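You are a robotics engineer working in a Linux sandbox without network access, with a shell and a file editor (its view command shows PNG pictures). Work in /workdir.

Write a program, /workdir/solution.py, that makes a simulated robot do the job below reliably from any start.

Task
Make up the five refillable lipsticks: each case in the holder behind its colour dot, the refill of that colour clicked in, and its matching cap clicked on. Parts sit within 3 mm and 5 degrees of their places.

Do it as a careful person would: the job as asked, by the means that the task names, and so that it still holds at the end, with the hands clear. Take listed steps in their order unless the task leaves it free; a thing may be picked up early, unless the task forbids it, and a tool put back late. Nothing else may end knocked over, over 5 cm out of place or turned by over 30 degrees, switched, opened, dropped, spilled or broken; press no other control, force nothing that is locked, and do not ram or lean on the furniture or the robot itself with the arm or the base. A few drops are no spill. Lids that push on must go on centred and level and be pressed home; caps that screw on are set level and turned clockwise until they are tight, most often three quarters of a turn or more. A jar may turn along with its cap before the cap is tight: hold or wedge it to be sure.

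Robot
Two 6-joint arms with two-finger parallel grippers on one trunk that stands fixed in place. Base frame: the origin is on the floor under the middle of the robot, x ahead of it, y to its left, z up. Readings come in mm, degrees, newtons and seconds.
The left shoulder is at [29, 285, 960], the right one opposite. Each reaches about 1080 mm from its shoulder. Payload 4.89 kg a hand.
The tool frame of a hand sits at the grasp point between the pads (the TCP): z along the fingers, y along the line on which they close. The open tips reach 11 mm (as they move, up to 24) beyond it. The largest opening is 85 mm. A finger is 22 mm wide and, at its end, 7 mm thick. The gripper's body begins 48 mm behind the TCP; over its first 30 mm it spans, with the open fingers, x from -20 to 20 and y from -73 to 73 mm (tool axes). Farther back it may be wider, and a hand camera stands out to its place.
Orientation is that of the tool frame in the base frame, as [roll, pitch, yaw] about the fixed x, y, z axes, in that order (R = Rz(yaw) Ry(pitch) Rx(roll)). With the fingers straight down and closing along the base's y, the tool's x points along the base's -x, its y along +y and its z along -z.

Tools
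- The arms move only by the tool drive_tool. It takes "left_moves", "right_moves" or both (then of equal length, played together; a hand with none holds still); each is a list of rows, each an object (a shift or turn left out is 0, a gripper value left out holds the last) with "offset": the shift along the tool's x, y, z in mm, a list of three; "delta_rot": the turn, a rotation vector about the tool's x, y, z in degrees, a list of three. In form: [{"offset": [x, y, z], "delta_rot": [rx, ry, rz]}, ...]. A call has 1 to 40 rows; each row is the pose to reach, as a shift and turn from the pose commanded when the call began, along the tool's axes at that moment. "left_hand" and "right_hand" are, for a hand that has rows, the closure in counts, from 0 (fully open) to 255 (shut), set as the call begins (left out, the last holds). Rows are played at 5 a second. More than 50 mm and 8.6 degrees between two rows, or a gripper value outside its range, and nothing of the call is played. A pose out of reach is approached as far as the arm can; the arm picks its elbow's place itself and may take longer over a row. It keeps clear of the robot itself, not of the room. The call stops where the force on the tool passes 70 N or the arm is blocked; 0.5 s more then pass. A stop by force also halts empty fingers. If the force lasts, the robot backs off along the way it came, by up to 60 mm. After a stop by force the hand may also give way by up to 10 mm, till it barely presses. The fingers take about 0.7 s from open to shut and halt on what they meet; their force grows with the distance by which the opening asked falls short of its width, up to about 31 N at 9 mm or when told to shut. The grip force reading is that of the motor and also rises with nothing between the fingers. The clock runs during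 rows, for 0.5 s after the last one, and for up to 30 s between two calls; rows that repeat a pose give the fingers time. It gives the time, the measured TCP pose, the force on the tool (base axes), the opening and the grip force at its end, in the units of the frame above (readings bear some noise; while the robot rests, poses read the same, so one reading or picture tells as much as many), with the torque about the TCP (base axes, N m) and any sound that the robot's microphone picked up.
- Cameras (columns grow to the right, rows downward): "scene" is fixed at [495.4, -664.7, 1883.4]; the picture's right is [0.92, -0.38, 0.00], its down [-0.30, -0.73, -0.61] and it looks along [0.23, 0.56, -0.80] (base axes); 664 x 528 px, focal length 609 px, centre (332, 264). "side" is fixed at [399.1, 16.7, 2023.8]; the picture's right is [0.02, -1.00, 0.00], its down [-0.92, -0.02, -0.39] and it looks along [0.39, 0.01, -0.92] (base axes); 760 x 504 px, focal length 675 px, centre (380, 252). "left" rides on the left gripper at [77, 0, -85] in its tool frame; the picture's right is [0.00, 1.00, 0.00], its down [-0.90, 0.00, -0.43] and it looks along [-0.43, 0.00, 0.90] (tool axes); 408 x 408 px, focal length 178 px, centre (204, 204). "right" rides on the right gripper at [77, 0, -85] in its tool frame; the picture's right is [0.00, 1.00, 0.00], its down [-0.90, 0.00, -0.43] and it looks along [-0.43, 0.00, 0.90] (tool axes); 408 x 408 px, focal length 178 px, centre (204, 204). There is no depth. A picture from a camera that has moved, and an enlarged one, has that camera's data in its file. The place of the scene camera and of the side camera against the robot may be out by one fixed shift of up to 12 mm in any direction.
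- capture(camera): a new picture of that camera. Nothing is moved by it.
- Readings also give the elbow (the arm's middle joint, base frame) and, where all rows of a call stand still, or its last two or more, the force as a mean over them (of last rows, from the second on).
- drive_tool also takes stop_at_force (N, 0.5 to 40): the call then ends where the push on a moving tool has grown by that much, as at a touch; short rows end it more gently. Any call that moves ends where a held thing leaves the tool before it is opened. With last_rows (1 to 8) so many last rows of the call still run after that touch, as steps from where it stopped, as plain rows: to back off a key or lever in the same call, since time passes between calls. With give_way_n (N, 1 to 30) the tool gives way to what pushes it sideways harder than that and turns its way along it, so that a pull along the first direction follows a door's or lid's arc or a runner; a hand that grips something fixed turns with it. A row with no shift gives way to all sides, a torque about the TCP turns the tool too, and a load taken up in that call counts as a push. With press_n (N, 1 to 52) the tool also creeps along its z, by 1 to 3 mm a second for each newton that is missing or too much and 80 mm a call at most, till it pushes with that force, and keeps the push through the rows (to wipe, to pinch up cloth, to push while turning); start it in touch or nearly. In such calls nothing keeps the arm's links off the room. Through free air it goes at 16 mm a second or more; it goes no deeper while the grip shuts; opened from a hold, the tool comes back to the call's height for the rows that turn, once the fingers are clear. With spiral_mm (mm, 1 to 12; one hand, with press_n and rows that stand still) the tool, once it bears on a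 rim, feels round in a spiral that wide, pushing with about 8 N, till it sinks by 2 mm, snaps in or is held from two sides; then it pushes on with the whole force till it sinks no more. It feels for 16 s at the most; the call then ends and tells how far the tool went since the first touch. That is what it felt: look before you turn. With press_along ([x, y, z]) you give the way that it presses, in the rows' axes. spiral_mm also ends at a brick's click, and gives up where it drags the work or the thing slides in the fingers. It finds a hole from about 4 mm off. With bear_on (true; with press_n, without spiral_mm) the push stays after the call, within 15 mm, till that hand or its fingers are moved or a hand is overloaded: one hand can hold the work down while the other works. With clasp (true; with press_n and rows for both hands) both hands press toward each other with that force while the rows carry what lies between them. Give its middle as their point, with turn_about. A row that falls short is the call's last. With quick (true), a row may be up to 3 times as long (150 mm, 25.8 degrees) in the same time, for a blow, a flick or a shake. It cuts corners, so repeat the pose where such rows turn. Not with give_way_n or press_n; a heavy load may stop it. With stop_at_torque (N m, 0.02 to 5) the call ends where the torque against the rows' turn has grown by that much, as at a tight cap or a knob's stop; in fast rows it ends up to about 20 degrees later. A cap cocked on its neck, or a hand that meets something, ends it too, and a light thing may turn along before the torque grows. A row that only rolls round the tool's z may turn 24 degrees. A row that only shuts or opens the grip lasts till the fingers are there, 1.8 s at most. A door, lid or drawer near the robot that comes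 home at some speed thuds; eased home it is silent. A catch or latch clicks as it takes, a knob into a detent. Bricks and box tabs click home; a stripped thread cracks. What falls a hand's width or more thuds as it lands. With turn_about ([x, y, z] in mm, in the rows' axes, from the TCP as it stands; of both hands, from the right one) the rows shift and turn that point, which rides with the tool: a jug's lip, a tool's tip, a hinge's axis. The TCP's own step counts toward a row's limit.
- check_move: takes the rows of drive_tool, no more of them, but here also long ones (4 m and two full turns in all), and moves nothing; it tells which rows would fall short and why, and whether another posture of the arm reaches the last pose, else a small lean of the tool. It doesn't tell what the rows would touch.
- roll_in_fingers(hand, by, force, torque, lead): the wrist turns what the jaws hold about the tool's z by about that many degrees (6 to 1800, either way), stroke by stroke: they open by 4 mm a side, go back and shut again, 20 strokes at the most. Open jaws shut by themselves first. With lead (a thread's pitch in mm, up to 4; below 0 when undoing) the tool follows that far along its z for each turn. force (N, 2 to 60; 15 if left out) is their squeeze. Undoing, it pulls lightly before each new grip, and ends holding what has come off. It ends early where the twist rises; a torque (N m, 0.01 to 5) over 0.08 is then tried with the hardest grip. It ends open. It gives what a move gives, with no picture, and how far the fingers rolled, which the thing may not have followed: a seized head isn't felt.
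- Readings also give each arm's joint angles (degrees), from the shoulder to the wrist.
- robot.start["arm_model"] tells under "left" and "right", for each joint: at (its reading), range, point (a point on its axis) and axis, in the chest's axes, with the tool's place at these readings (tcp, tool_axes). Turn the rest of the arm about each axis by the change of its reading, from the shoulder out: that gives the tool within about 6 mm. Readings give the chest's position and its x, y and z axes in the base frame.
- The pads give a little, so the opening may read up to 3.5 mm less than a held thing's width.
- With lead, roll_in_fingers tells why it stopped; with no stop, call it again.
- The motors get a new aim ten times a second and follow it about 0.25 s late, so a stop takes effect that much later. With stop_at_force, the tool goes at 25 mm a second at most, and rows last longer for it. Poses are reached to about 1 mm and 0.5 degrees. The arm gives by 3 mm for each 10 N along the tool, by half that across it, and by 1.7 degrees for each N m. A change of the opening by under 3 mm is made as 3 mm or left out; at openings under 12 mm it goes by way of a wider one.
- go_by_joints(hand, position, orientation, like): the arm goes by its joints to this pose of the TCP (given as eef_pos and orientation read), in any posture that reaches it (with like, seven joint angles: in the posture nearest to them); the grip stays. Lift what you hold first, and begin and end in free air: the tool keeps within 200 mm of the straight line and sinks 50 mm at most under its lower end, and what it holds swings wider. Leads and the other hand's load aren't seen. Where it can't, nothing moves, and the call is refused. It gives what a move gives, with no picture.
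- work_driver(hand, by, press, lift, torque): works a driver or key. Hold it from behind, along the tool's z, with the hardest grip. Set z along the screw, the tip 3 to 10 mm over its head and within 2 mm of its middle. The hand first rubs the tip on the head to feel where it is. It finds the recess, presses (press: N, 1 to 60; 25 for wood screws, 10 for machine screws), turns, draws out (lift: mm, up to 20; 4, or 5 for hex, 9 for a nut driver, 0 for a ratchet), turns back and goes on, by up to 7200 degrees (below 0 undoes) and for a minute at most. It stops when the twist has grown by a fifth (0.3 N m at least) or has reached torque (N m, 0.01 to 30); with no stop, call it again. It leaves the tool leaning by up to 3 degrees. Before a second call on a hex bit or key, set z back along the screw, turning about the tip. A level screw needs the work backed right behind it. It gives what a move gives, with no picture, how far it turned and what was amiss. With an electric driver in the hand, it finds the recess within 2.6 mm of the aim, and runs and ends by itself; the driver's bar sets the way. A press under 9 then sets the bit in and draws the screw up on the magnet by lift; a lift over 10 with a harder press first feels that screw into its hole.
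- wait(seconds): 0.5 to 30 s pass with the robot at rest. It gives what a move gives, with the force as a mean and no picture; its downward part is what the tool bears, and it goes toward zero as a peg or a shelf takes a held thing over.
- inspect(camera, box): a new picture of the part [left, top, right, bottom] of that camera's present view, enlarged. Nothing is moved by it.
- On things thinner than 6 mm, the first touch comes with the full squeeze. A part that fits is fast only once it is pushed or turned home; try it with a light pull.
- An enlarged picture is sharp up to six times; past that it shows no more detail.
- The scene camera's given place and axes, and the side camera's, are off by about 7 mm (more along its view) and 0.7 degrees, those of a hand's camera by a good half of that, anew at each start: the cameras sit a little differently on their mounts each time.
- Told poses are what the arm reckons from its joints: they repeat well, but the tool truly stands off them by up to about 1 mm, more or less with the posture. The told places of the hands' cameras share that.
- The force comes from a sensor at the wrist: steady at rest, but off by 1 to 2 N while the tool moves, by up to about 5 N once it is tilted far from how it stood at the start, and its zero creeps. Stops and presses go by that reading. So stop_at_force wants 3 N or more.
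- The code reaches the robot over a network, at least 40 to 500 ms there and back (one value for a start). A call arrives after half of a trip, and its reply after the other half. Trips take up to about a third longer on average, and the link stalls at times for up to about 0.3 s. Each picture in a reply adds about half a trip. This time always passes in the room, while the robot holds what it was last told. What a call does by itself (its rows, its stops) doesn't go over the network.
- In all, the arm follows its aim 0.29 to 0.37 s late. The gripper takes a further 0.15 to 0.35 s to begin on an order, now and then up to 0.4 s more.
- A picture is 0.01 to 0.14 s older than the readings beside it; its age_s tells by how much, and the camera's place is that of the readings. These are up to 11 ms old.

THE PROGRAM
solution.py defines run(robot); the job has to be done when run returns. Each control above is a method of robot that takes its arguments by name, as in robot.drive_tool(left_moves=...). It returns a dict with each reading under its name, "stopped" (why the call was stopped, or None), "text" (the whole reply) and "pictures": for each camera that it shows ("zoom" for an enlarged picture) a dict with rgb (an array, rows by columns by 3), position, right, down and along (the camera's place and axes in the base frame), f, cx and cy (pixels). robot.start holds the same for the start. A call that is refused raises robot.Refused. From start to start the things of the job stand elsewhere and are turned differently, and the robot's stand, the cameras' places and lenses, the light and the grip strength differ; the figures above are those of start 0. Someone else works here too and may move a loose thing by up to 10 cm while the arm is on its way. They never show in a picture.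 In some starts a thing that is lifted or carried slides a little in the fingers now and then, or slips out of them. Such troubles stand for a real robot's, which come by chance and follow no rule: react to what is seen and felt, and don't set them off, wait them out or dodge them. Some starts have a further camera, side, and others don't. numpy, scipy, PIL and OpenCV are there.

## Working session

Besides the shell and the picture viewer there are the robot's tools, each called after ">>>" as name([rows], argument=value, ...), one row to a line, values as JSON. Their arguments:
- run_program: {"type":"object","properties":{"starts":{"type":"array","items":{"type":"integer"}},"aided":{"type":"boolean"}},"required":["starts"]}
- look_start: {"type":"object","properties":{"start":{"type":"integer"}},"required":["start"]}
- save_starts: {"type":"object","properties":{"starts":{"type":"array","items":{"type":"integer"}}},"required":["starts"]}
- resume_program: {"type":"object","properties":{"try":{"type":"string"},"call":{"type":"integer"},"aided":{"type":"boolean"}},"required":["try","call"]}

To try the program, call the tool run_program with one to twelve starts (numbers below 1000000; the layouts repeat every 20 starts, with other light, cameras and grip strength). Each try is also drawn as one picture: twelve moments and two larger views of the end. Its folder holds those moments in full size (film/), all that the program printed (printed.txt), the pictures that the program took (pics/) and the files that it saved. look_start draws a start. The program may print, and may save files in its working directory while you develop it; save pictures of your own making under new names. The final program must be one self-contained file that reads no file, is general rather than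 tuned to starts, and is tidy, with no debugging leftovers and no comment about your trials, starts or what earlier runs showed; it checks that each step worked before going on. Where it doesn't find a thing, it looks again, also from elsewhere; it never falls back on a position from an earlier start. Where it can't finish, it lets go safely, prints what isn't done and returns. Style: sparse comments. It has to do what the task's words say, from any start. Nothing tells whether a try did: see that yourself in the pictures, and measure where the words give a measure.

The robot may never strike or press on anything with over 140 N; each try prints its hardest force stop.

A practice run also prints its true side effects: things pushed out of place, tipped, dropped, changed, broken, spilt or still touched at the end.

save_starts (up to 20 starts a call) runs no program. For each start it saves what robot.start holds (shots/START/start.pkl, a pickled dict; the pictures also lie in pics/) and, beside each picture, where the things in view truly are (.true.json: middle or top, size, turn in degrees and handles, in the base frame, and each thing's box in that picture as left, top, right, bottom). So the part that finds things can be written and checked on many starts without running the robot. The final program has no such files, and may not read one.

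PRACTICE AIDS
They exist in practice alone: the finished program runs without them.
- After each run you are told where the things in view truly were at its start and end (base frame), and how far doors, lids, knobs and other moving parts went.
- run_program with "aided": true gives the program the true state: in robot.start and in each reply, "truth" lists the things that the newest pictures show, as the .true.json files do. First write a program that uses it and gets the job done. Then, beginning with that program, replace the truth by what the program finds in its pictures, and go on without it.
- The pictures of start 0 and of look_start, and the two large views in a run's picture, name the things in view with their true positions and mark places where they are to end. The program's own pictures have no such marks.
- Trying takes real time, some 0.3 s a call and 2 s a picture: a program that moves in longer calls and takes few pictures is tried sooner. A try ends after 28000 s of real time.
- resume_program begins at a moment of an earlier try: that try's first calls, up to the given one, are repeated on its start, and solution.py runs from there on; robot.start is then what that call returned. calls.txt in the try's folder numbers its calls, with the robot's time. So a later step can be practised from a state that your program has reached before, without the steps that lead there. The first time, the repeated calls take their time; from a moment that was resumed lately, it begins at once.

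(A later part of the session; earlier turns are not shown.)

>>> run_program(starts=[2,3,4,5,6,7,8,9,11,13,14,15], aided=true)

```text
start 2: the program ran to its end; ended at 543 s after 275 calls; force stops 0; side effects: none; picture: runs/014_start2/film.png
truly, at the start (base frame, mm): red lipstick case middle [767.0, 257.0, 786.0], turned -102.0 degrees; pink lipstick case middle [767.0, 149.0, 786.0], turned -95.0 degrees; orange lipstick case middle [767.0, 365.0, 786.0], turned -88.0 degrees; purple lipstick case middle [767.0, 203.0, 786.0], turned -81.0 degrees; brown lipstick case middle [780.0, 300.0, 786.0], turned 92.0 degrees; red lipstick refill middle [785.0, -323.0, 801.0], turned -90.0 degrees; pink lipstick refill middle [829.0, -179.0, 801.0], turned -90.0 degrees; orange lipstick refill middle [829.0, -371.0, 801.0], turned -90.0 degrees; purple lipstick refill middle [829.0, -275.0, 801.0], turned -90.0 degrees; brown lipstick refill middle [785.0, -227.0, 801.0], turned -90.0 degrees; red lipstick cap middle [847.0, 149.0, 794.0], turned -80.0 degrees; pink lipstick cap middle [847.0, 311.0, 794.0], turned -86.0 degrees; orange lipstick cap middle [847.0, 203.0, 794.0], turned -92.0 degrees; purple lipstick cap middle [847.0, 365.0, 794.0], turned -98.0 degrees; brown lipstick cap middle [847.0, 257.0, 794.0], turned -104.0 degrees; lipstick holder middle [806.0, -10.0, 782.0], turned -90.0 degrees
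truly, at the end (base frame, mm): red lipstick case middle [813.0, 81.0, 798.0], turned -90.0 degrees; pink lipstick case middle [813.0, 35.0, 798.0], turned -90.0 degrees; orange lipstick case middle [813.0, -10.0, 798.0], turned -90.0 degrees; purple lipstick case middle [813.0, -56.0, 798.0], turned -90.0 degrees; brown lipstick case middle [813.0, -103.0, 798.0], turned 90.0 degrees; red lipstick refill middle [813.0, 81.0, 826.0], turned -90.0 degrees; pink lipstick refill middle [813.0, 35.0, 826.0], turned -90.0 degrees; orange lipstick refill middle [813.0, -10.0, 826.0], turned -90.0 degrees; purple lipstick refill middle [813.0, -56.0, 826.0], turned -90.0 degrees; brown lipstick refill middle [813.0, -103.0, 826.0], turned -90.0 degrees; red lipstick cap middle [813.0, 81.0, 841.0], turned -90.0 degrees; pink lipstick cap middle [813.0, 35.0, 841.0], turned -90.0 degrees; orange lipstick cap middle [813.0, -10.0, 841.0], turned -90.0 degrees; purple lipstick cap middle [813.0, -56.0, 841.0], turned -90.0 degrees; brown lipstick cap middle [813.0, -103.0, 841.0], turned -90.0 degrees; clear plastic bag middle [606.0, 702.0, 773.0]
Trouble: the red case is no longer where it was
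All five lipsticks are made up.

start 3: the program ran to its end; ended at 614 s after 310 calls; force stops 0; side effects: none; picture: runs/014_start3/film.png
truly, at the start (base frame, mm): red lipstick case middle [767.0, 207.0, 786.0], turned -102.0 degrees; pink lipstick case middle [764.0, 86.0, 786.0], turned 6.0 degrees; orange lipstick case middle [767.0, 315.0, 786.0], turned -88.0 degrees; purple lipstick case middle [753.0, 168.0, 786.0], turned 86.0 degrees; brown lipstick case middle [767.0, 261.0, 786.0], turned -74.0 degrees; red lipstick refill middle [785.0, -373.0, 801.0], turned -90.0 degrees; pink lipstick refill middle [829.0, -229.0, 801.0], turned -90.0 degrees; orange lipstick refill middle [829.0, -421.0, 801.0], turned -90.0 degrees; purple lipstick refill middle [829.0, -325.0, 801.0], turned -90.0 degrees; brown lipstick refill middle [785.0, -277.0, 801.0], turned -90.0 degrees; red lipstick cap middle [847.0, 99.0, 794.0], turned -80.0 degrees; pink lipstick cap middle [847.0, 261.0, 794.0], turned -86.0 degrees; orange lipstick cap middle [847.0, 153.0, 794.0], turned -92.0 degrees; purple lipstick cap middle [833.0, 320.0, 780.0], turned 150.0 degrees; brown lipstick cap middle [847.0, 207.0, 794.0], turned -104.0 degrees; eye pencil middle [969.0, -418.0, 835.0], turned -89.0 degrees
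truly, at the end (base frame, mm): red lipstick case middle [814.0, 32.0, 798.0], turned -90.0 degrees; pink lipstick case middle [813.0, -13.0, 798.0], turned 90.0 degrees; orange lipstick case middle [813.0, -60.0, 798.0], turned -90.0 degrees; purple lipstick case middle [813.0, -105.0, 798.0], turned 90.0 degrees; brown lipstick case middle [812.0, -152.0, 798.0], turned -90.0 degrees; red lipstick refill middle [814.0, 32.0, 826.0], turned -104.0 degrees; pink lipstick refill middle [813.0, -13.0, 826.0], turned -90.0 degrees; orange lipstick refill middle [813.0, -60.0, 826.0], turned -90.0 degrees; purple lipstick refill middle [813.0, -105.0, 826.0], turned -90.0 degrees; brown lipstick refill middle [812.0, -152.0, 826.0], turned -90.0 degrees; red lipstick cap middle [814.0, 32.0, 841.0], turned -90.0 degrees; pink lipstick cap middle [813.0, -13.0, 841.0], turned -90.0 degrees; orange lipstick cap middle [813.0, -60.0, 841.0], turned -90.0 degrees; purple lipstick cap middle [813.0, -105.0, 841.0], turned 180.0 degrees; brown lipstick cap middle [812.0, -152.0, 841.0], turned -90.0 degrees; clear plastic bag middle [606.0, 652.0, 773.0]
Trouble: the red case was not gripped
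All five lipsticks are made up.

start 4: the program ran to its end; ended at 611 s after 317 calls; force stops 0; side effects: none; picture: runs/014_start4/film.png
truly, at the start (base frame, mm): red lipstick case middle [817.0, 207.0, 786.0], turned -102.0 degrees; pink lipstick case middle [817.0, 99.0, 786.0], turned -95.0 degrees; orange lipstick case middle [817.0, 315.0, 786.0], turned -88.0 degrees; purple lipstick case middle [817.0, 153.0, 786.0], turned -81.0 degrees; brown lipstick case middle [817.0, 261.0, 786.0], turned -74.0 degrees; red lipstick refill middle [835.0, -373.0, 801.0], turned -90.0 degrees; pink lipstick refill middle [879.0, -229.0, 801.0], turned -90.0 degrees; orange lipstick refill middle [879.0, -421.0, 801.0], turned -90.0 degrees; purple lipstick refill middle [879.0, -325.0, 801.0], turned -90.0 degrees; brown lipstick refill middle [835.0, -277.0, 801.0], turned -90.0 degrees; red lipstick cap middle [897.0, 99.0, 794.0], turned -80.0 degrees; pink lipstick cap middle [897.0, 261.0, 794.0], turned -86.0 degrees; orange lipstick cap middle [897.0, 153.0, 794.0], turned -92.0 degrees; purple lipstick cap middle [897.0, 315.0, 794.0], turned -98.0 degrees; brown lipstick cap middle [897.0, 207.0, 794.0], turned -104.0 degrees; lipstick kit board middle [857.0, -60.0, 773.0], turned -90.0 degrees
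truly, at the end (base frame, mm): red lipstick case middle [862.0, 32.0, 798.0], turned -90.0 degrees; pink lipstick case middle [862.0, -14.0, 798.0], turned -89.0 degrees; orange lipstick case middle [863.0, -60.0, 798.0], turned -90.0 degrees; purple lipstick case middle [863.0, -106.0, 798.0], turned -90.0 degrees; brown lipstick case middle [863.0, -152.0, 798.0], turned -90.0 degrees; red lipstick refill middle [862.0, 32.0, 826.0], turned -90.0 degrees; pink lipstick refill middle [862.0, -14.0, 826.0], turned -90.0 degrees; orange lipstick refill middle [863.0, -60.0, 826.0], turned -90.0 degrees; purple lipstick refill middle [863.0, -106.0, 826.0], turned -91.0 degrees; brown lipstick refill middle [863.0, -152.0, 826.0], turned -90.0 degrees; red lipstick cap middle [862.0, 32.0, 841.0], turned -91.0 degrees; pink lipstick cap middle [862.0, -14.0, 841.0], turned -90.0 degrees; orange lipstick cap middle [863.0, -60.0, 841.0], turned -90.0 degrees; purple lipstick cap middle [863.0, -106.0, 841.0], turned -90.0 degrees; brown lipstick cap middle [863.0, -152.0, 841.0], turned -90.0 degrees; clear plastic bag middle [656.0, 652.0, 773.0]
Trouble: the red refill could not be lined up
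All five lipsticks are made up.

start 5: the program ran to its end; ended at 694 s after 309 calls; force stops 0; side effects: none; picture: runs/014_start5/film.png
truly, at the start (base frame, mm): red lipstick case middle [814.0, 220.0, 786.0], turned -1.0 degrees; pink lipstick case middle [817.0, 99.0, 786.0], turned -95.0 degrees; orange lipstick case middle [817.0, 315.0, 786.0], turned -88.0 degrees; purple lipstick case middle [817.0, 153.0, 786.0], turned -81.0 degrees; brown lipstick case middle [817.0, 261.0, 786.0], turned -74.0 degrees; red lipstick refill middle [835.0, -373.0, 801.0], turned -90.0 degrees; pink lipstick refill middle [879.0, -229.0, 801.0], turned -90.0 degrees; orange lipstick refill middle [879.0, -421.0, 801.0], turned -90.0 degrees; purple lipstick refill middle [879.0, -325.0, 801.0], turned -90.0 degrees; brown lipstick refill middle [835.0, -277.0, 801.0], turned -90.0 degrees; red lipstick cap middle [897.0, 99.0, 794.0], turned -80.0 degrees; pink lipstick cap middle [897.0, 261.0, 794.0], turned -86.0 degrees; orange lipstick cap middle [897.0, 153.0, 794.0], turned -92.0 degrees; purple lipstick cap middle [897.0, 315.0, 794.0], turned -98.0 degrees; brown lipstick cap middle [897.0, 207.0, 794.0], turned -104.0 degrees; lipstick kit board middle [857.0, -60.0, 773.0], turned -90.0 degrees
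truly, at the end (base frame, mm): red lipstick case middle [863.0, 27.0, 798.0], turned -1.0 degrees; pink lipstick case middle [863.0, -19.0, 798.0], turned -91.0 degrees; orange lipstick case middle [862.0, -65.0, 798.0], turned -91.0 degrees; purple lipstick case middle [861.0, -111.0, 798.0], turned -91.0 degrees; brown lipstick case middle [860.0, -157.0, 798.0], turned -91.0 degrees; red lipstick refill middle [863.0, 27.0, 826.0], turned -90.0 degrees; pink lipstick refill middle [863.0, -19.0, 826.0], turned -90.0 degrees; orange lipstick refill middle [862.0, -65.0, 826.0], turned -90.0 degrees; purple lipstick refill middle [861.0, -111.0, 826.0], turned -90.0 degrees; brown lipstick refill middle [860.0, -157.0, 826.0], turned -90.0 degrees; red lipstick cap middle [863.0, 27.0, 841.0], turned -91.0 degrees; pink lipstick cap middle [863.0, -19.0, 841.0], turned -91.0 degrees; orange lipstick cap middle [862.0, -65.0, 841.0], turned -91.0 degrees; purple lipstick cap middle [861.0, -111.0, 841.0], turned -91.0 degrees; brown lipstick cap middle [860.0, -157.0, 841.0], turned -91.0 degrees; clear plastic bag middle [656.0, 652.0, 773.0]
Trouble: the red case is no longer where it was
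All five lipsticks are made up.

start 6: the program ran to its end; ended at 580 s after 292 calls; force stops 0; side effects: none; picture: runs/014_start6/film.png
truly, at the start (base frame, mm): red lipstick case middle [767.0, 357.0, 786.0], turned -102.0 degrees; pink lipstick case middle [767.0, 249.0, 786.0], turned -95.0 degrees; orange lipstick case middle [767.0, 465.0, 786.0], turned -88.0 degrees; purple lipstick case middle [767.0, 303.0, 786.0], turned -81.0 degrees; brown lipstick case middle [767.0, 411.0, 786.0], turned -74.0 degrees; red lipstick refill middle [785.0, -223.0, 801.0], turned -90.0 degrees; pink lipstick refill middle [829.0, -79.0, 801.0], turned -90.0 degrees; orange lipstick refill middle [829.0, -271.0, 801.0], turned -90.0 degrees; purple lipstick refill middle [829.0, -175.0, 801.0], turned -90.0 degrees; brown lipstick refill middle [785.0, -127.0, 801.0], turned -90.0 degrees; red lipstick cap middle [847.0, 249.0, 794.0], turned -80.0 degrees; pink lipstick cap middle [847.0, 411.0, 794.0], turned -86.0 degrees; orange lipstick cap middle [847.0, 303.0, 794.0], turned -92.0 degrees; purple lipstick cap middle [828.0, 452.0, 780.0], turned -168.0 degrees; brown lipstick cap middle [847.0, 357.0, 794.0], turned -104.0 degrees; side hook middle [974.0, 325.0, 815.0], turned 108.0 degrees
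truly, at the end (base frame, mm): red lipstick case middle [812.0, 181.0, 798.0], turned -90.0 degrees; pink lipstick case middle [812.0, 135.0, 798.0], turned -90.0 degrees; orange lipstick case middle [812.0, 89.0, 798.0], turned -90.0 degrees; purple lipstick case middle [812.0, 43.0, 798.0], turned -90.0 degrees; brown lipstick case middle [812.0, -3.0, 798.0], turned -90.0 degrees; red lipstick refill middle [812.0, 181.0, 826.0], turned -90.0 degrees; pink lipstick refill middle [812.0, 135.0, 826.0], turned -90.0 degrees; orange lipstick refill middle [812.0, 89.0, 826.0], turned -90.0 degrees; purple lipstick refill middle [812.0, 43.0, 826.0], turned -90.0 degrees; brown lipstick refill middle [812.0, -3.0, 826.0], turned -91.0 degrees; red lipstick cap middle [812.0, 181.0, 841.0], turned -90.0 degrees; pink lipstick cap middle [812.0, 135.0, 841.0], turned -90.0 degrees; orange lipstick cap middle [812.0, 89.0, 841.0], turned -90.0 degrees; purple lipstick cap middle [812.0, 43.0, 841.0], turned 180.0 degrees; brown lipstick cap middle [812.0, -3.0, 841.0], turned -90.0 degrees
Trouble: the purple case was not gripped
All five lipsticks are made up.

start 7: the program ran to its end; ended at 663 s after 309 calls; force stops 0; side effects: none; picture: runs/014_start7/film.png
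truly, at the start (base frame, mm): red lipstick case middle [817.0, 257.0, 786.0], turned -102.0 degrees; pink lipstick case middle [817.0, 149.0, 786.0], turned -95.0 degrees; orange lipstick case middle [817.0, 365.0, 786.0], turned -88.0 degrees; purple lipstick case middle [803.0, 190.0, 786.0], turned -32.0 degrees; brown lipstick case middle [817.0, 311.0, 786.0], turned -74.0 degrees; red lipstick refill middle [835.0, -323.0, 801.0], turned -90.0 degrees; pink lipstick refill middle [879.0, -179.0, 801.0], turned -90.0 degrees; orange lipstick refill middle [879.0, -371.0, 801.0], turned -90.0 degrees; purple lipstick refill middle [879.0, -275.0, 801.0], turned -90.0 degrees; brown lipstick refill middle [835.0, -227.0, 801.0], turned -90.0 degrees; red lipstick cap middle [897.0, 149.0, 794.0], turned -80.0 degrees; pink lipstick cap middle [897.0, 311.0, 794.0], turned -86.0 degrees; orange lipstick cap middle [897.0, 203.0, 794.0], turned -92.0 degrees; purple lipstick cap middle [883.0, 354.0, 780.0], turned -147.0 degrees; brown lipstick cap middle [891.0, 262.0, 780.0], turned -170.0 degrees; side hook middle [1024.0, 225.0, 815.0], turned 108.0 degrees
truly, at the end (base frame, mm): red lipstick case middle [862.0, 83.0, 798.0], turned -90.0 degrees; pink lipstick case middle [862.0, 37.0, 798.0], turned 0.0 degrees; orange lipstick case middle [862.0, -9.0, 798.0], turned -90.0 degrees; purple lipstick case middle [862.0, -56.0, 798.0], turned 0.0 degrees; brown lipstick case middle [862.0, -102.0, 798.0], turned -90.0 degrees; red lipstick refill middle [862.0, 83.0, 826.0], turned -89.0 degrees; pink lipstick refill middle [862.0, 37.0, 826.0], turned -90.0 degrees; orange lipstick refill middle [862.0, -9.0, 826.0], turned -90.0 degrees; purple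 lipstick refill middle [862.0, -56.0, 826.0], turned -90.0 degrees; brown lipstick refill middle [862.0, -102.0, 826.0], turned -90.0 degrees; red lipstick cap middle [862.0, 83.0, 841.0], turned -89.0 degrees; pink lipstick cap middle [862.0, 37.0, 841.0], turned -89.0 degrees; orange lipstick cap middle [862.0, -9.0, 841.0], turned -90.0 degrees; purple lipstick cap middle [862.0, -56.0, 841.0], turned 91.0 degrees; brown lipstick cap middle [862.0, -102.0, 841.0], turned 180.0 degrees; clear plastic bag middle [656.0, 702.0, 773.0]
All five lipsticks are made up.

start 8: the program ran to its end; ended at 690 s after 296 calls; force stops 0; side effects: none; picture: runs/014_start8/film.png
truly, at the start (base frame, mm): red lipstick case middle [717.0, 207.0, 786.0], turned -102.0 degrees; pink lipstick case middle [717.0, 99.0, 786.0], turned -95.0 degrees; orange lipstick case middle [717.0, 315.0, 786.0], turned -88.0 degrees; purple lipstick case middle [717.0, 153.0, 786.0], turned -81.0 degrees; brown lipstick case middle [717.0, 261.0, 786.0], turned -74.0 degrees; red lipstick refill middle [735.0, -373.0, 801.0], turned -90.0 degrees; pink lipstick refill middle [779.0, -229.0, 801.0], turned -90.0 degrees; orange lipstick refill middle [779.0, -421.0, 801.0], turned -90.0 degrees; purple lipstick refill middle [779.0, -325.0, 801.0], turned -90.0 degrees; brown lipstick refill middle [735.0, -277.0, 801.0], turned -90.0 degrees; red lipstick cap middle [797.0, 99.0, 794.0], turned -80.0 degrees; pink lipstick cap middle [797.0, 261.0, 794.0], turned -86.0 degrees; orange lipstick cap middle [797.0, 153.0, 794.0], turned -92.0 degrees; purple lipstick cap middle [797.0, 315.0, 794.0], turned -98.0 degrees; brown lipstick cap middle [777.0, 221.0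, 780.0], turned -169.0 degrees; lipstick kit board middle [757.0, -60.0, 773.0], turned -90.0 degrees
truly, at the end (base frame, mm): red lipstick case middle [763.0, 31.0, 798.0], turned -90.0 degrees; pink lipstick case middle [763.0, -14.0, 798.0], turned -90.0 degrees; orange lipstick case middle [763.0, -60.0, 798.0], turned -90.0 degrees; purple lipstick case middle [763.0, -107.0, 798.0], turned -90.0 degrees; brown lipstick case middle [763.0, -152.0, 798.0], turned -90.0 degrees; red lipstick refill middle [763.0, 31.0, 826.0], turned -90.0 degrees; pink lipstick refill middle [763.0, -14.0, 826.0], turned -90.0 degrees; orange lipstick refill middle [763.0, -60.0, 826.0], turned -90.0 degrees; purple lipstick refill middle [763.0, -107.0, 826.0], turned -90.0 degrees; brown lipstick refill middle [763.0, -152.0, 826.0], turned -90.0 degrees; red lipstick cap middle [763.0, 31.0, 841.0], turned -90.0 degrees; pink lipstick cap middle [763.0, -14.0, 841.0], turned -90.0 degrees; orange lipstick cap middle [763.0, -60.0, 841.0], turned -90.0 degrees; purple lipstick cap middle [763.0, -107.0, 841.0], turned -91.0 degrees; brown lipstick cap middle [763.0, -152.0, 841.0], turned 180.0 degrees; clear plastic bag middle [556.0, 652.0, 773.0]
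All five lipsticks are made up.

start 9: the program ran to its end; ended at 608 s after 318 calls; force stops 0; side effects: none; picture: runs/014_start9/film.png
truly, at the start (base frame, mm): red lipstick case middle [808.0, 208.0, 786.0], turned -48.0 degrees; pink lipstick case middle [817.0, 99.0, 786.0], turned -95.0 degrees; orange lipstick case middle [817.0, 315.0, 786.0], turned -88.0 degrees; purple lipstick case middle [817.0, 153.0, 786.0], turned -81.0 degrees; brown lipstick case middle [817.0, 261.0, 786.0], turned -74.0 degrees; red lipstick refill middle [835.0, -373.0, 801.0], turned -90.0 degrees; pink lipstick refill middle [879.0, -229.0, 801.0], turned -90.0 degrees; orange lipstick refill middle [879.0, -421.0, 801.0], turned -90.0 degrees; purple lipstick refill middle [879.0, -325.0, 801.0], turned -90.0 degrees; brown lipstick refill middle [835.0, -277.0, 801.0], turned -90.0 degrees; red lipstick cap middle [897.0, 99.0, 794.0], turned -80.0 degrees; pink lipstick cap middle [888.0, 254.0, 780.0], turned -140.0 degrees; orange lipstick cap middle [897.0, 153.0, 794.0], turned -92.0 degrees; purple lipstick cap middle [902.0, 326.0, 780.0], turned 106.0 degrees; brown lipstick cap middle [897.0, 207.0, 794.0], turned -104.0 degrees
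truly, at the end (base frame, mm): red lipstick case middle [862.0, 32.0, 798.0], turned 0.0 degrees; pink lipstick case middle [863.0, -14.0, 798.0], turned -90.0 degrees; orange lipstick case middle [863.0, -61.0, 798.0], turned -90.0 degrees; purple lipstick case middle [863.0, -106.0, 798.0], turned -90.0 degrees; brown lipstick case middle [863.0, -152.0, 798.0], turned -90.0 degrees; red lipstick refill middle [862.0, 32.0, 826.0], turned -90.0 degrees; pink lipstick refill middle [863.0, -14.0, 826.0], turned -90.0 degrees; orange lipstick refill middle [863.0, -61.0, 826.0], turned -90.0 degrees; purple lipstick refill middle [863.0, -106.0, 826.0], turned -90.0 degrees; brown lipstick refill middle [863.0, -152.0, 826.0], turned -90.0 degrees; red lipstick cap middle [862.0, 32.0, 841.0], turned -90.0 degrees; pink lipstick cap middle [863.0, -14.0, 841.0], turned 90.0 degrees; orange lipstick cap middle [863.0, -61.0, 841.0], turned -90.0 degrees; purple lipstick cap middle [863.0, -106.0, 841.0], turned 180.0 degrees; brown lipstick cap middle [863.0, -152.0, 841.0], turned -90.0 degrees; clear plastic bag middle [656.0, 652.0, 773.0]
All five lipsticks are made up.

start 11: the program ran to its end; ended at 690 s after 296 calls; force stops 0; side effects: none; picture: runs/014_start11/film.png
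truly, at the start (base frame, mm): red lipstick case middle [725.0, 161.0, 786.0], turned 8.0 degrees; pink lipstick case middle [717.0, 49.0, 786.0], turned -95.0 degrees; orange lipstick case middle [717.0, 265.0, 786.0], turned -88.0 degrees; purple lipstick case middle [717.0, 103.0, 786.0], turned -81.0 degrees; brown lipstick case middle [717.0, 211.0, 786.0], turned -74.0 degrees; red lipstick refill middle [735.0, -423.0, 801.0], turned -90.0 degrees; pink lipstick refill middle [779.0, -279.0, 801.0], turned -90.0 degrees; orange lipstick refill middle [779.0, -471.0, 801.0], turned -90.0 degrees; purple lipstick refill middle [779.0, -375.0, 801.0], turned -90.0 degrees; brown lipstick refill middle [735.0, -327.0, 801.0], turned -90.0 degrees; red lipstick cap middle [797.0, 49.0, 794.0], turned -80.0 degrees; pink lipstick cap middle [797.0, 211.0, 794.0], turned -86.0 degrees; orange lipstick cap middle [816.0, 93.0, 780.0], turned -154.0 degrees; purple lipstick cap middle [797.0, 265.0, 794.0], turned -98.0 degrees; brown lipstick cap middle [797.0, 157.0, 794.0], turned -104.0 degrees; side hook middle [924.0, 125.0, 815.0], turned 108.0 degrees
truly, at the end (base frame, mm): red lipstick case middle [763.0, -18.0, 798.0], turned 0.0 degrees; pink lipstick case middle [763.0, -64.0, 798.0], turned -90.0 degrees; orange lipstick case middle [763.0, -110.0, 798.0], turned -90.0 degrees; purple lipstick case middle [763.0, -156.0, 798.0], turned -90.0 degrees; brown lipstick case middle [763.0, -202.0, 798.0], turned -90.0 degrees; red lipstick refill middle [763.0, -18.0, 826.0], turned -90.0 degrees; pink lipstick refill middle [763.0, -64.0, 826.0], turned -91.0 degrees; orange lipstick refill middle [763.0, -110.0, 826.0], turned -90.0 degrees; purple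 lipstick refill middle [763.0, -156.0, 826.0], turned -90.0 degrees; brown lipstick refill middle [763.0, -202.0, 826.0], turned -90.0 degrees; red lipstick cap middle [763.0, -18.0, 841.0], turned -90.0 degrees; pink lipstick cap middle [763.0, -64.0, 841.0], turned -90.0 degrees; orange lipstick cap middle [763.0, -110.0, 841.0], turned 180.0 degrees; purple lipstick cap middle [763.0, -156.0, 841.0], turned -89.0 degrees; brown lipstick cap middle [763.0, -202.0, 841.0], turned 180.0 degrees; clear plastic bag middle [556.0, 602.0, 773.0]
All five lipsticks are made up.

start 13: the program ran to its end; ended at 953 s after 509 calls; force stops 0; side effects: none; picture: runs/014_start13/film.png
truly, at the start (base frame, mm): red lipstick case middle [717.0, 307.0, 786.0], turned -102.0 degrees; pink lipstick case middle [717.0, 199.0, 786.0], turned -95.0 degrees; orange lipstick case middle [717.0, 415.0, 786.0], turned -88.0 degrees; purple lipstick case middle [717.0, 253.0, 786.0], turned -81.0 degrees; brown lipstick case middle [717.0, 361.0, 786.0], turned -74.0 degrees; red lipstick refill middle [735.0, -273.0, 801.0], turned -90.0 degrees; pink lipstick refill middle [779.0, -129.0, 801.0], turned -90.0 degrees; orange lipstick refill middle [779.0, -321.0, 801.0], turned -90.0 degrees; purple lipstick refill middle [779.0, -225.0, 801.0], turned -90.0 degrees; brown lipstick refill middle [735.0, -177.0, 801.0], turned -90.0 degrees; red lipstick cap middle [782.0, 200.0, 780.0], turned -168.0 degrees; pink lipstick cap middle [797.0, 361.0, 794.0], turned -86.0 degrees; orange lipstick cap middle [781.0, 255.0, 780.0], turned -144.0 degrees; purple lipstick cap middle [797.0, 415.0, 794.0], turned -98.0 degrees; brown lipstick cap middle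 [797.0, 307.0, 794.0], turned -104.0 degrees; lipstick kit board middle [757.0, 40.0, 773.0], turned -90.0 degrees
truly, at the end (base frame, mm): red lipstick case middle [761.0, -92.0, 786.0], turned 176.0 degrees; pink lipstick case middle [717.0, 199.0, 786.0], turned -95.0 degrees; orange lipstick case middle [717.0, 415.0, 786.0], turned -88.0 degrees; purple lipstick case middle [717.0, 253.0, 786.0], turned -81.0 degrees; brown lipstick case middle [717.0, 361.0, 786.0], turned -74.0 degrees; red lipstick refill middle [735.0, -273.0, 801.0], turned -90.0 degrees; pink lipstick refill middle [779.0, -129.0, 801.0], turned -90.0 degrees; orange lipstick refill middle [779.0, -321.0, 801.0], turned -90.0 degrees; purple lipstick refill middle [779.0, -225.0, 801.0], turned -90.0 degrees; brown lipstick refill middle [735.0, -177.0, 801.0], turned -90.0 degrees; red lipstick cap middle [782.0, 200.0, 780.0], turned -160.0 degrees; pink lipstick cap middle [797.0, 361.0, 794.0], turned -86.0 degrees; orange lipstick cap middle [781.0, 255.0, 780.0], turned -134.0 degrees; purple lipstick cap middle [797.0, 415.0, 794.0], turned -98.0 degrees; brown lipstick cap middle [797.0, 307.0, 794.0], turned -104.0 degrees; side hook middle [924.0, 275.0, 815.0], turned 108.0 degrees
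The red case is not in its seat.
Trouble: the red case is no longer where it was
Trouble: the red case is no longer where it was
res']['zoom']
              ~~~~~~~~~~~~~~~~~~^^^^^^^^^^^^^^^^^^^^^^^^^^^^^^^^^^^^^^^^^^^^^^^^^^^^^^^^^^^^
  File "solution.py", line 39, in call
    if self.t - self.t0 > LIMIT: raise TimeoutError('dev limit')
                                 ^^^^^^^^^^^^^^^^^^^^^^^^^^^^^^^
TimeoutError: dev limit

start 14: the program ran to its end; ended at 675 s after 322 calls; force stops 0; side effects: none; picture: runs/014_start14/film.png
truly, at the start (base frame, mm): red lipstick case middle [817.0, 157.0, 786.0], turned -102.0 degrees; pink lipstick case middle [817.0, 49.0, 786.0], turned -95.0 degrees; orange lipstick case middle [817.0, 265.0, 786.0], turned -88.0 degrees; purple lipstick case middle [817.0, 103.0, 786.0], turned -81.0 degrees; brown lipstick case middle [817.0, 211.0, 786.0], turned -74.0 degrees; red lipstick refill middle [835.0, -423.0, 801.0], turned -90.0 degrees; pink lipstick refill middle [879.0, -279.0, 801.0], turned -90.0 degrees; orange lipstick refill middle [879.0, -471.0, 801.0], turned -90.0 degrees; purple lipstick refill middle [879.0, -375.0, 801.0], turned -90.0 degrees; brown lipstick refill middle [835.0, -327.0, 801.0], turned -90.0 degrees; red lipstick cap middle [897.0, 49.0, 794.0], turned -80.0 degrees; pink lipstick cap middle [894.0, 220.0, 780.0], turned -169.0 degrees; orange lipstick cap middle [897.0, 103.0, 794.0], turned -92.0 degrees; purple lipstick cap middle [897.0, 265.0, 794.0], turned -98.0 degrees; brown lipstick cap middle [897.0, 157.0, 794.0], turned -104.0 degrees; lipstick kit board middle [857.0, -110.0, 773.0], turned -90.0 degrees
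truly, at the end (base frame, mm): red lipstick case middle [862.0, -18.0, 798.0], turned -90.0 degrees; pink lipstick case middle [863.0, -64.0, 798.0], turned -90.0 degrees; orange lipstick case middle [863.0, -111.0, 798.0], turned -90.0 degrees; purple lipstick case middle [862.0, -156.0, 798.0], turned -90.0 degrees; brown lipstick case middle [863.0, -202.0, 798.0], turned -90.0 degrees; red lipstick refill middle [862.0, -18.0, 826.0], turned -90.0 degrees; pink lipstick refill middle [863.0, -64.0, 826.0], turned -90.0 degrees; orange lipstick refill middle [863.0, -111.0, 826.0], turned -90.0 degrees; purple lipstick refill middle [862.0, -156.0, 826.0], turned -90.0 degrees; brown lipstick refill middle [863.0, -202.0, 826.0], turned -90.0 degrees; red lipstick cap middle [862.0, -18.0, 841.0], turned -90.0 degrees; pink lipstick cap middle [863.0, -64.0, 841.0], turned 180.0 degrees; orange lipstick cap middle [863.0, -111.0, 841.0], turned -90.0 degrees; purple lipstick cap middle [862.0, -156.0, 841.0], turned -90.0 degrees; brown lipstick cap middle [863.0, -202.0, 841.0], turned -90.0 degrees; clear plastic bag middle [656.0, 602.0, 773.0]
All five lipsticks are made up.

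start 15: the program ran to its end; ended at 627 s after 320 calls; force stops 0; side effects: none; picture: runs/014_start15/film.png
truly, at the start (base frame, mm): red lipstick case middle [767.0, 257.0, 786.0], turned -102.0 degrees; pink lipstick case middle [767.0, 149.0, 786.0], turned -95.0 degrees; orange lipstick case middle [767.0, 365.0, 786.0], turned -88.0 degrees; purple lipstick case middle [767.0, 203.0, 786.0], turned -81.0 degrees; brown lipstick case middle [767.0, 311.0, 786.0], turned -74.0 degrees; red lipstick refill middle [785.0, -323.0, 801.0], turned -90.0 degrees; pink lipstick refill middle [829.0, -179.0, 801.0], turned -90.0 degrees; orange lipstick refill middle [829.0, -371.0, 801.0], turned -90.0 degrees; purple lipstick refill middle [829.0, -275.0, 801.0], turned -90.0 degrees; brown lipstick refill middle [785.0, -227.0, 801.0], turned -90.0 degrees; red lipstick cap middle [831.0, 151.0, 780.0], turned -169.0 degrees; pink lipstick cap middle [847.0, 311.0, 794.0], turned -86.0 degrees; orange lipstick cap middle [831.0, 202.0, 780.0], turned -145.0 degrees; purple lipstick cap middle [831.0, 349.0, 780.0], turned -138.0 degrees; brown lipstick cap middle [847.0, 257.0, 794.0], turned -104.0 degrees
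truly, at the end (base frame, mm): red lipstick case middle [813.0, 80.0, 798.0], turned -90.0 degrees; pink lipstick case middle [813.0, 34.0, 798.0], turned -90.0 degrees; orange lipstick case middle [813.0, -12.0, 798.0], turned -90.0 degrees; purple lipstick case middle [813.0, -58.0, 798.0], turned -90.0 degrees; brown lipstick case middle [812.0, -104.0, 798.0], turned -90.0 degrees; red lipstick refill middle [813.0, 80.0, 826.0], turned -90.0 degrees; pink lipstick refill middle [813.0, 34.0, 826.0], turned -91.0 degrees; orange lipstick refill middle [813.0, -12.0, 826.0], turned -90.0 degrees; purple lipstick refill middle [813.0, -58.0, 826.0], turned -90.0 degrees; brown lipstick refill middle [812.0, -104.0, 826.0], turned -92.0 degrees; red lipstick cap middle [813.0, 80.0, 841.0], turned -180.0 degrees; pink lipstick cap middle [813.0, 34.0, 841.0], turned -90.0 degrees; orange lipstick cap middle [813.0, -12.0, 841.0], turned -180.0 degrees; purple lipstick cap middle [813.0, -58.0, 841.0], turned -180.0 degrees; brown lipstick cap middle [812.0, -104.0, 841.0], turned -90.0 degrees; clear plastic bag middle [606.0, 702.0, 773.0]
Trouble: the purple case was not gripped
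All five lipsticks are made up.
```

```bash
cd /workdir; mkdir -p v/bak && cp -r src v/bak/src014; cp lip.py v/lip014.py; head -60 runs/014_start13/dev.txt | cut -c1-150
```

```text
[4 10s] holder [-12.66 -49.17   9.7 ] 0.2 0.72 636 0.85
[6 12s] holder [0.05 0.55 0.32] -0.2 0.7 634 0.9
[8 14s] holder [0.88 0.63 0.9 ] 0.05 0.74 568 0.9
[10 17s] holder [-1.8  -1.09  0.74] 0.01 0.76 539 0.94
[12 20s] holder [-0.96 -4.55  0.68] 0.03 0.83 511 0.98
[14 22s] holder [-1.58 -3.71  0.8 ] 0.26 0.75 558 0.93
[16 28s] holder [1.37 0.86 1.01] 0.14 0.72 593 0.89
[18 31s] holder [ 3.62 -0.4   0.5 ] 0.04 0.76 553 0.9
[18 31s] calibrate left [ -4.23  -1.23   1.29  -0.26   0.25   0.35 755.42  -5.56 795.87   0.03] 0.1 7
[21 38s] holder [ 7.42  2.38 -4.  ] 0.25 0.66 636 0.81
[23 40s] holder [ 4.17  1.88 -6.65] 0.32 0.67 567 0.84
[25 43s] holder [ 3.96 -1.86 -6.96] 0.32 0.66 567 0.86
[27 46s] holder [-0.12 -3.56 -6.4 ] 0.34 0.69 563 0.86
[29 48s] holder [ 2.1  -1.14 -7.28] 0.39 0.66 592 0.82
[31 53s] holder [ 3.38  1.96 -7.02] 0.27 0.7 597 0.84
[33 56s] holder [ 0.78  4.03 -6.13] 0.25 0.65 560 0.83
[33 56s] calibrate right [ -2.11  -0.67  -6.85  -0.03  -0.03   0.45 756.37  -5.32 795.24  -0.08] 0.12 7
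[39 65s] found pink refill [ 778.4 -128.4  801.9] 0 -0.6 0.66
[39 65s] found orange refill [ 778.1 -320.6  801.5] 0 -1.75 1.73
[39 65s] found red refill [ 734.3 -272.4  801.6] 0 -1.27 1.85
[39 65s] found purple refill [ 778.6 -224.5  801.5] 0 -1.05 2.58
[39 65s] found brown refill [ 734.6 -176.5  801.4] 0 -1.1 0.6
[46 78s] found red case [716.6 307.5 786.2] 0 -1.95 1.41
[46 78s] found pink case [716.6 199.6 786.3] 0 -2.0 2.01
[46 78s] found brown case [716.5 361.4 786.4] 0 -1.41 0.39
[46 78s] found purple case [716.6 253.5 786.3] 0 -1.53 1.41
[46 78s] found orange case [717.4 417.1 777.1] 180 -0.48 0.8
[46 78s] found brown cap [796.6 307.6 794.1] 0 -1.55 0.68
[46 78s] found pink cap [796.4 361.3 794.4] 0 -1.51 1.79
[46 78s] found orange cap [781.  255.5 780.4] 90 -1.31 1.04
[46 78s] found red cap [781.4 200.1 780.1] 90 -1.39 1.61
[46 78s] MOVE red case left lean 0 0 yaw -13 -90 to [761. -98. 781.] 0
[48 84s] refind red case 53.95 [ 0.04  0.09 -0.18] [-0.05 -0.11  1.28]
[51 92s] gripped red case 22.8 [ 0.68 -0.25 -0.21]
[54 98s] track red case 32.08 32.08 [-0.39  0.51  0.23] -0.44
[54 98s] holder [ 0.01 -0.19  0.05] -0.02 0.47 197 0.67
[56 103s]      drive_tool touch 
[56 103s] lowered case 5.24 [0.37 0.57]
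[58 106s]       TRUE MOVED red lipstick case [  0.   6. -14.] [761.0, -92.0, 786.0] 176.0 0
[58 106s] opened [-0.38 -0.62  0.3 ]
[60 107s] holder [-0.01  0.08  0.05] 0.05 0.49 220 0.66
[60 107s] refind red case -21.87 [-0.27  3.95  0.02] [ 0.27 -0.02 -1.04]
[63 114s] holder [-0.04 -0.01 -0.03] -0.23 0.73 590 0.84
[65 116s] holder [ 0.23  0.39 -0.09] 0.01 0.73 593 0.88
[65 116s] refind red case -40.31 [ 0.56  4.24 -0.04] [-0.05 -0.06  0.08]
[67 118s] holder [-0.03  0.01 -0.02] -0.08 0.73 591 0.84
[67 118s] refind red case -52.87 [-0.69  2.48 -0.07] [-0.06 -0.07  0.32]
[69 122s] holder [-0.17 -0.57 -0.13] 0.14 0.74 588 0.89
[69 122s] refind red case -4.27 [5.36 0.85 0.15] [-0.04 -0.03 -0.22]
[69 122s] PRINT The red case is not in its seat.
[75 131s] found purple refill [ 778.  -224.6  801.6] 0 -1.05 2.68
[75 131s] found pink refill [ 778.5 -128.4  801.7] 0 -1.15 1.09
[75 131s] found brown refill [ 734.4 -176.4  801.3] 0 -0.18 0.1
[81 144s] found purple refill [ 778.1 -224.5  801.2] 0 -1.14 2.88
[81 144s] found pink refill [ 778.1 -128.3  801.8] 0 -0.72 0.71
[81 144s] found brown refill [ 733.8 -176.3  801.3] 0 -0.7 0.67
[87 154s] found red case [758.5 -87.3 797.7] 0 0.9 0.23
[87 154s] found pink refill [ 778.4 -128.7  801.8] 0 -1.25 1.37
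[87 154s] MOVE red case right lean 0 0 yaw 6 90 to [761. -98. 781.] 0
[89 160s] refind red case -1.59 [-0.73 -3.43  0.01] [-0.04  0.   -5.59]
```

```bash
cd /workdir && for s in 2 3 4 5 6 7 8 9 11 14 15; do echo "== $s $(tail -1 runs/014_start$s/dev.txt) spirals: $(grep -c 'spiral case' runs/014_start$s/dev.txt) $(grep -c 'spiral refill' runs/014_start$s/dev.txt) $(grep -c 'spiral cap' runs/014_start$s/dev.txt)"; grep -E "TRUE|PRINT Tr|PRINT The" runs/014_start$s/dev.txt | cut -c1-130 | sed 's/lipstick //; s/   */ /g' | head -14; done
```

```text
== 2 [275 543s] END real 1481.26 cpu 28.71 spirals: 0 0 1
[48 93s] TRUE MOVED red case [-29. -10. 0.] [738.0, 247.0, 786.0] -110.0 0
[49 93s] PRINT Trouble: the red case is no longer where it was
== 3 [310 614s] END real 1669.71 cpu 41.02 spirals: 1 0 1
[50 92s] TRUE MOVED red case [42. 26. 0.] [809.0, 233.0, 786.0] -100.0 0
[53 101s] PRINT Trouble: the red case was not gripped
[252 491s] TRUE SLIP brown cap [1.4 0.4 3.3] tilt 1 off 1 [812.0, -152.0, 904.0]
[287 573s] TRUE SLIP purple cap [2.6 1. 2.1] tilt 2 off 2 [741.0, -30.0, 800.0]
== 4 [317 611s] END real 1629.44 cpu 33.45 spirals: 0 0 0
[140 263s] PRINT Trouble: the red refill could not be lined up
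[141 266s] TRUE SLIP red refill [-0.8 -0.6 -0.6] tilt 14 off 14 [794.0, 29.0, 826.0]
[143 270s] TRUE MOVED red refill [-8. 1. 0.] [786.0, 30.0, 802.0] -90.0 0
== 5 [309 694s] END real 1858.26 cpu 34.43 spirals: 2 0 1
[48 102s] TRUE MOVED red case [ 47. -22. 0.] [861.0, 198.0, 786.0] -15.0 0
[49 102s] PRINT Trouble: the red case is no longer where it was
[122 279s] TRUE SLIP brown case [-0.2 0.2 2.8] tilt 0 off 0 [794.0, -90.0, 805.0]
[141 323s] TRUE MOVED red case [ 1. -3. 0.] [863.0, 27.0, 798.0] -1.0 0
[152 347s] TRUE MOVED holder [ 0. -3. 0.] [855.0, -65.0, 782.0] -91.0 0
[265 600s] TRUE SLIP purple cap [ 1. -0.1 2.6] tilt 1 off 1 [861.0, -110.0, 905.0]
[267 602s] TRUE SLIP purple cap [-0.6 0.5 -0.1] tilt 4 off 4 [862.0, -110.0, 909.0]
[269 604s] TRUE SLIP purple cap [ 0.4 -0.2 0.1] tilt 1 off 1 [860.0, -112.0, 907.0]
== 6 [292 580s] END real 1590.43 cpu 30.58 spirals: 1 0 0
[93 177s] TRUE MOVED purple case [-28. -75. 0.] [739.0, 228.0, 786.0] -96.0 0
[95 180s] PRINT Trouble: the purple case was not gripped
[267 536s] TRUE SLIP purple cap [ 0.5 -0.8 -0.4] tilt 3 off 3 [744.0, 119.0, 816.0]
== 7 [309 663s] END real 1751.39 cpu 38.71 spirals: 1 0 0
[113 228s] TRUE SLIP brown case [ 0.3 -0.1 2.4] tilt 0 off 0 [862.0, -102.0, 831.0]
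== 8 [296 689s] END real 1742.58 cpu 34.9 spirals: 0 0 1
[269 636s] TRUE SLIP brown cap [-0.6 0.5 -0.1] tilt 5 off 5 [694.0, -150.0, 815.0]
[271 638s] TRUE SLIP brown cap [0.2 0.1 0. ] tilt 1 off 1 [695.0, -149.0, 815.0]
== 9 [318 608s] END real 1609.74 cpu 32.64 spirals: 0 0 1
== 11 [296 690s] END real 1766.6 cpu 35.22 spirals: 0 0 0
[54 124s] TRUE SLIP red case [-0.3 0.2 2.2] tilt 1 off 1 [760.0, -18.0, 832.0]
[260 605s] TRUE SLIP orange cap [ 1.5 -1.3 0.5] tilt 90 off 0 [746.0, 82.0, 789.0]
== 14 [322 675s] END real 1767.04 cpu 33.34 spirals: 0 0 1
[254 531s] TRUE SLIP brown cap [ 0.1 -0.8 2. ] tilt 0 off 0 [794.0, -140.0, 815.0]
== 15 [320 627s] END real 1705.5 cpu 31.61 spirals: 1 0 2
[56 102s] TRUE SLIP red case [ 0.2 -0. 2.6] tilt 0 off 0 [811.0, 81.0, 816.0]
[94 176s] TRUE MOVED purple case [ -3. -52. 0.] [764.0, 151.0, 786.0] -77.0 0
[96 179s] PRINT Trouble: the purple case was not gripped
[110 207s] TRUE SLIP purple case [ 0. -0.3 2.5] tilt 0 off 0 [812.0, -56.0, 832.0]
```

```bash
cd /workdir && cat > lg.sh <<'EOF'
#!/bin/bash
# lg.sh run from to
awk -F'[][ ]' -v a=$2 -v b=$3 '$2>=a && $2<=b' /workdir/runs/$1/dev.txt | sed 's/lipstick //; s/   */ /g' | cut -c1-140
EOF
chmod +x lg.sh; ./lg.sh 014_start4 126 143; echo; ./lg.sh 014_start5 262 273; echo; ./lg.sh 014_start8 264 274; echo;  ./lg.sh 014_start3 250 258;  ./lg.sh 014_start3 283 300; echo; ./lg.sh 014_start15 52 60;  ./lg.sh 014_start7 110 118
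```

```text
[126 237s] track brown case 42.62 42.62 [-0.21 -0.85 0.29] -0.58
[126 237s] holder [ 0.01 -0.23 0.05] -0.04 0.64 162 1.0
[128 242s] lowered case -0.09 [ 0.21 -0.07]
[130 245s] opened [-0.08 0.02 0.2 ]
[132 246s] holder [-0.28 0.06 0.09] 0.03 0.7 192 0.99
[132 246s] refind brown case 30.8 [-0.33 -0.06 -0.13] [-0.07 0.45 -0.42]
[132 246s] MOVE red refill right lean 10 10 yaw 0 0 to [862. 32. 793.] 0
[134 249s] refind red refill 51.5 [-0.26 -0.33 -0.14] [-0.03 -0.04 3.11]
[137 257s] gripped red refill 15.9 [0.51 0.09 0.3 ]
[140 263s] track red refill 6.62 7.08 [-1.4 -0.44 -0.81] -13.11
[140 263s] holder [ 0.37 -0.05 -0.03] 0.06 0.72 207 0.98
[140 263s] PRINT Trouble: the red refill could not be lined up
[141 266s] TRUE SLIP red refill [-0.8 -0.6 -0.6] tilt 14 off 14 [794.0, 29.0, 826.0]
[142 269s] drive_tool touch 
[143 270s] TRUE MOVED red refill [-8. 1. 0.] [786.0, 30.0, 802.0] -90.0 0
[143 270s] opened [-0.1 -0.1 0. ]

[263 593s] gripped purple cap 22.8 [-0.08 -0.15 0.13]
[265 600s] TRUE SLIP purple cap [ 1. -0.1 2.6] tilt 1 off 1 [861.0, -110.0, 905.0]
[266 600s] track purple cap 7.52 7.74 [1.97 0.79 3.75] 6.02
[266 600s] holder [ 0.2 0.08 -0.07] 0.09 0.76 303 0.97
[267 602s] TRUE SLIP purple cap [-0.6 0.5 -0.1] tilt 4 off 4 [862.0, -110.0, 909.0]
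[268 602s] track purple cap 6.43 6.43 [-1.45 0.14 -0.94] -5.33
[268 602s] holder [-0. -0.54 -0.02] -0.04 0.78 305 0.96
[269 604s] TRUE SLIP purple cap [ 0.4 -0.2 0.1] tilt 1 off 1 [860.0, -112.0, 907.0]
[270 604s] track purple cap 11.94 11.94 [-0.18 0.02 0.11] -0.9
[270 604s] holder [-0.22 0.33 -0.29] 0.05 0.78 302 0.97
[272 613s] lowered cap 0.27 [-0.03 0.06]
[273 615s] drive_tool snap
[273 615s] pressed 18 snap [-0.1 0. -1.5]

[265 626s] gripped brown cap 22.8 [-0.06 -0.61 0.65]
[268 634s] track brown cap 7.55 14.32 [-1.29 -0.16 -1.17] -4.39
[269 636s] TRUE SLIP brown cap [-0.6 0.5 -0.1] tilt 5 off 5 [694.0, -150.0, 815.0]
[270 636s] track brown cap 16.71 16.71 [ 1.2 -0. 0.17] 4.17
[271 638s] TRUE SLIP brown cap [0.2 0.1 0. ] tilt 1 off 1 [695.0, -149.0, 815.0]
[272 638s] track brown cap 16.97 16.97 [ 0.1 0.01 -0.02] 0.23
[274 643s] drive_tool touch 
[274 643s] set down brown cap 1.3

[250 485s] gripped brown cap 23.1 [ 0.42 -0.36 -0.1 ]
[252 491s] TRUE SLIP brown cap [1.4 0.4 3.3] tilt 1 off 1 [812.0, -152.0, 904.0]
[253 491s] track brown cap 31.16 31.16 [ 1.17 -0.25 3.02] -0.65
[253 491s] holder [ 0.18 -0.16 -0.11] 0.04 0.81 235 0.99
[255 492s] track brown cap 29.32 29.32 [ 0.03 0.02 -0.07] -0.38
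[255 492s] holder [-0.17 0.11 -0.26] 0.03 0.81 234 0.99
[257 498s] drive_tool touch 
[257 498s] lowered cap 21.78 [-0.02 -0.2 ]
[258 501s] drive_tool stopped in row 3 (left hand): it sank and bears again, or is held from two sides; the commanded pose is now the measur
[258 501s] spiral cap -0.62 [ 0.18 -0.1 ]
[284 570s] track purple cap 21.53 21.53 [ 1.54 -0.18 1.63] -0.48
[286 571s] track purple cap 18.82 18.82 [-0.05 -0.03 -0.01] -0.37
[287 573s] TRUE SLIP purple cap [2.6 1. 2.1] tilt 2 off 2 [741.0, -30.0, 800.0]
[288 574s] drive_tool touch 
[288 574s] set down purple cap 1.98
[289 576s] opened [-0.18 0.1 -0.13]
[290 577s] MOVE purple cap right lean 0 0 yaw 0 0 to [ 812. -106. 814.] 0
[292 579s] refind purple cap 65.92 [-2.9 0.45 -0.06] [ 0.02 -0.22 -0.03]
[295 587s] gripped purple cap 22.9 [-0.33 0.41 0.19]
[298 591s] track purple cap 38.5 38.5 [-0.19 -0.23 0.38] -0.8
[298 591s] holder [-0.1 0.25 -0.13] 0.09 0.7 283 0.88
[300 599s] drive_tool touch 
[300 599s] lowered cap 0.64 [0.38 0.12]

[52 96s] gripped red case 23.0 [ 0.11 0.28 -0.33]
[55 101s] track red case 33.23 33.23 [-0.38 1.16 -0.13] -0.51
[55 101s] holder [-0.33 -0.05 0.05] 0.14 0.71 198 1.0
[56 102s] TRUE SLIP red case [ 0.2 -0. 2.6] tilt 0 off 0 [811.0, 81.0, 816.0]
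[57 104s] drive_tool touch 
[57 104s] lowered case 16.08 [-0.18 -0.32]
[58 113s] drive_tool stopped in row 3 (left hand): it sank and bears again, or is held from two sides; the commanded pose is now the measure
[58 113s] spiral case 2.88 [-0.08 -1.82]
[60 116s] opened [-0.08 -0. 0.1 ]
[111 222s] gripped brown case 22.7 [ 0.46 -0.05 0.08]
[113 228s] TRUE SLIP brown case [ 0.3 -0.1 2.4] tilt 0 off 0 [862.0, -102.0, 831.0]
[114 228s] track brown case 33.2 33.2 [ 0.81 -0.72 2.95] -0.57
[114 228s] holder [ 0.08 -0.08 0.2 ] -0.1 0.73 188 1.0
[116 230s] track brown case 36.5 36.5 [-0.15 0.02 0.16] -0.2
[116 230s] holder [-0.14 0.01 0.28] 0.09 0.72 189 1.0
[118 236s] lowered case 0.3 [0.49 0.17]
```

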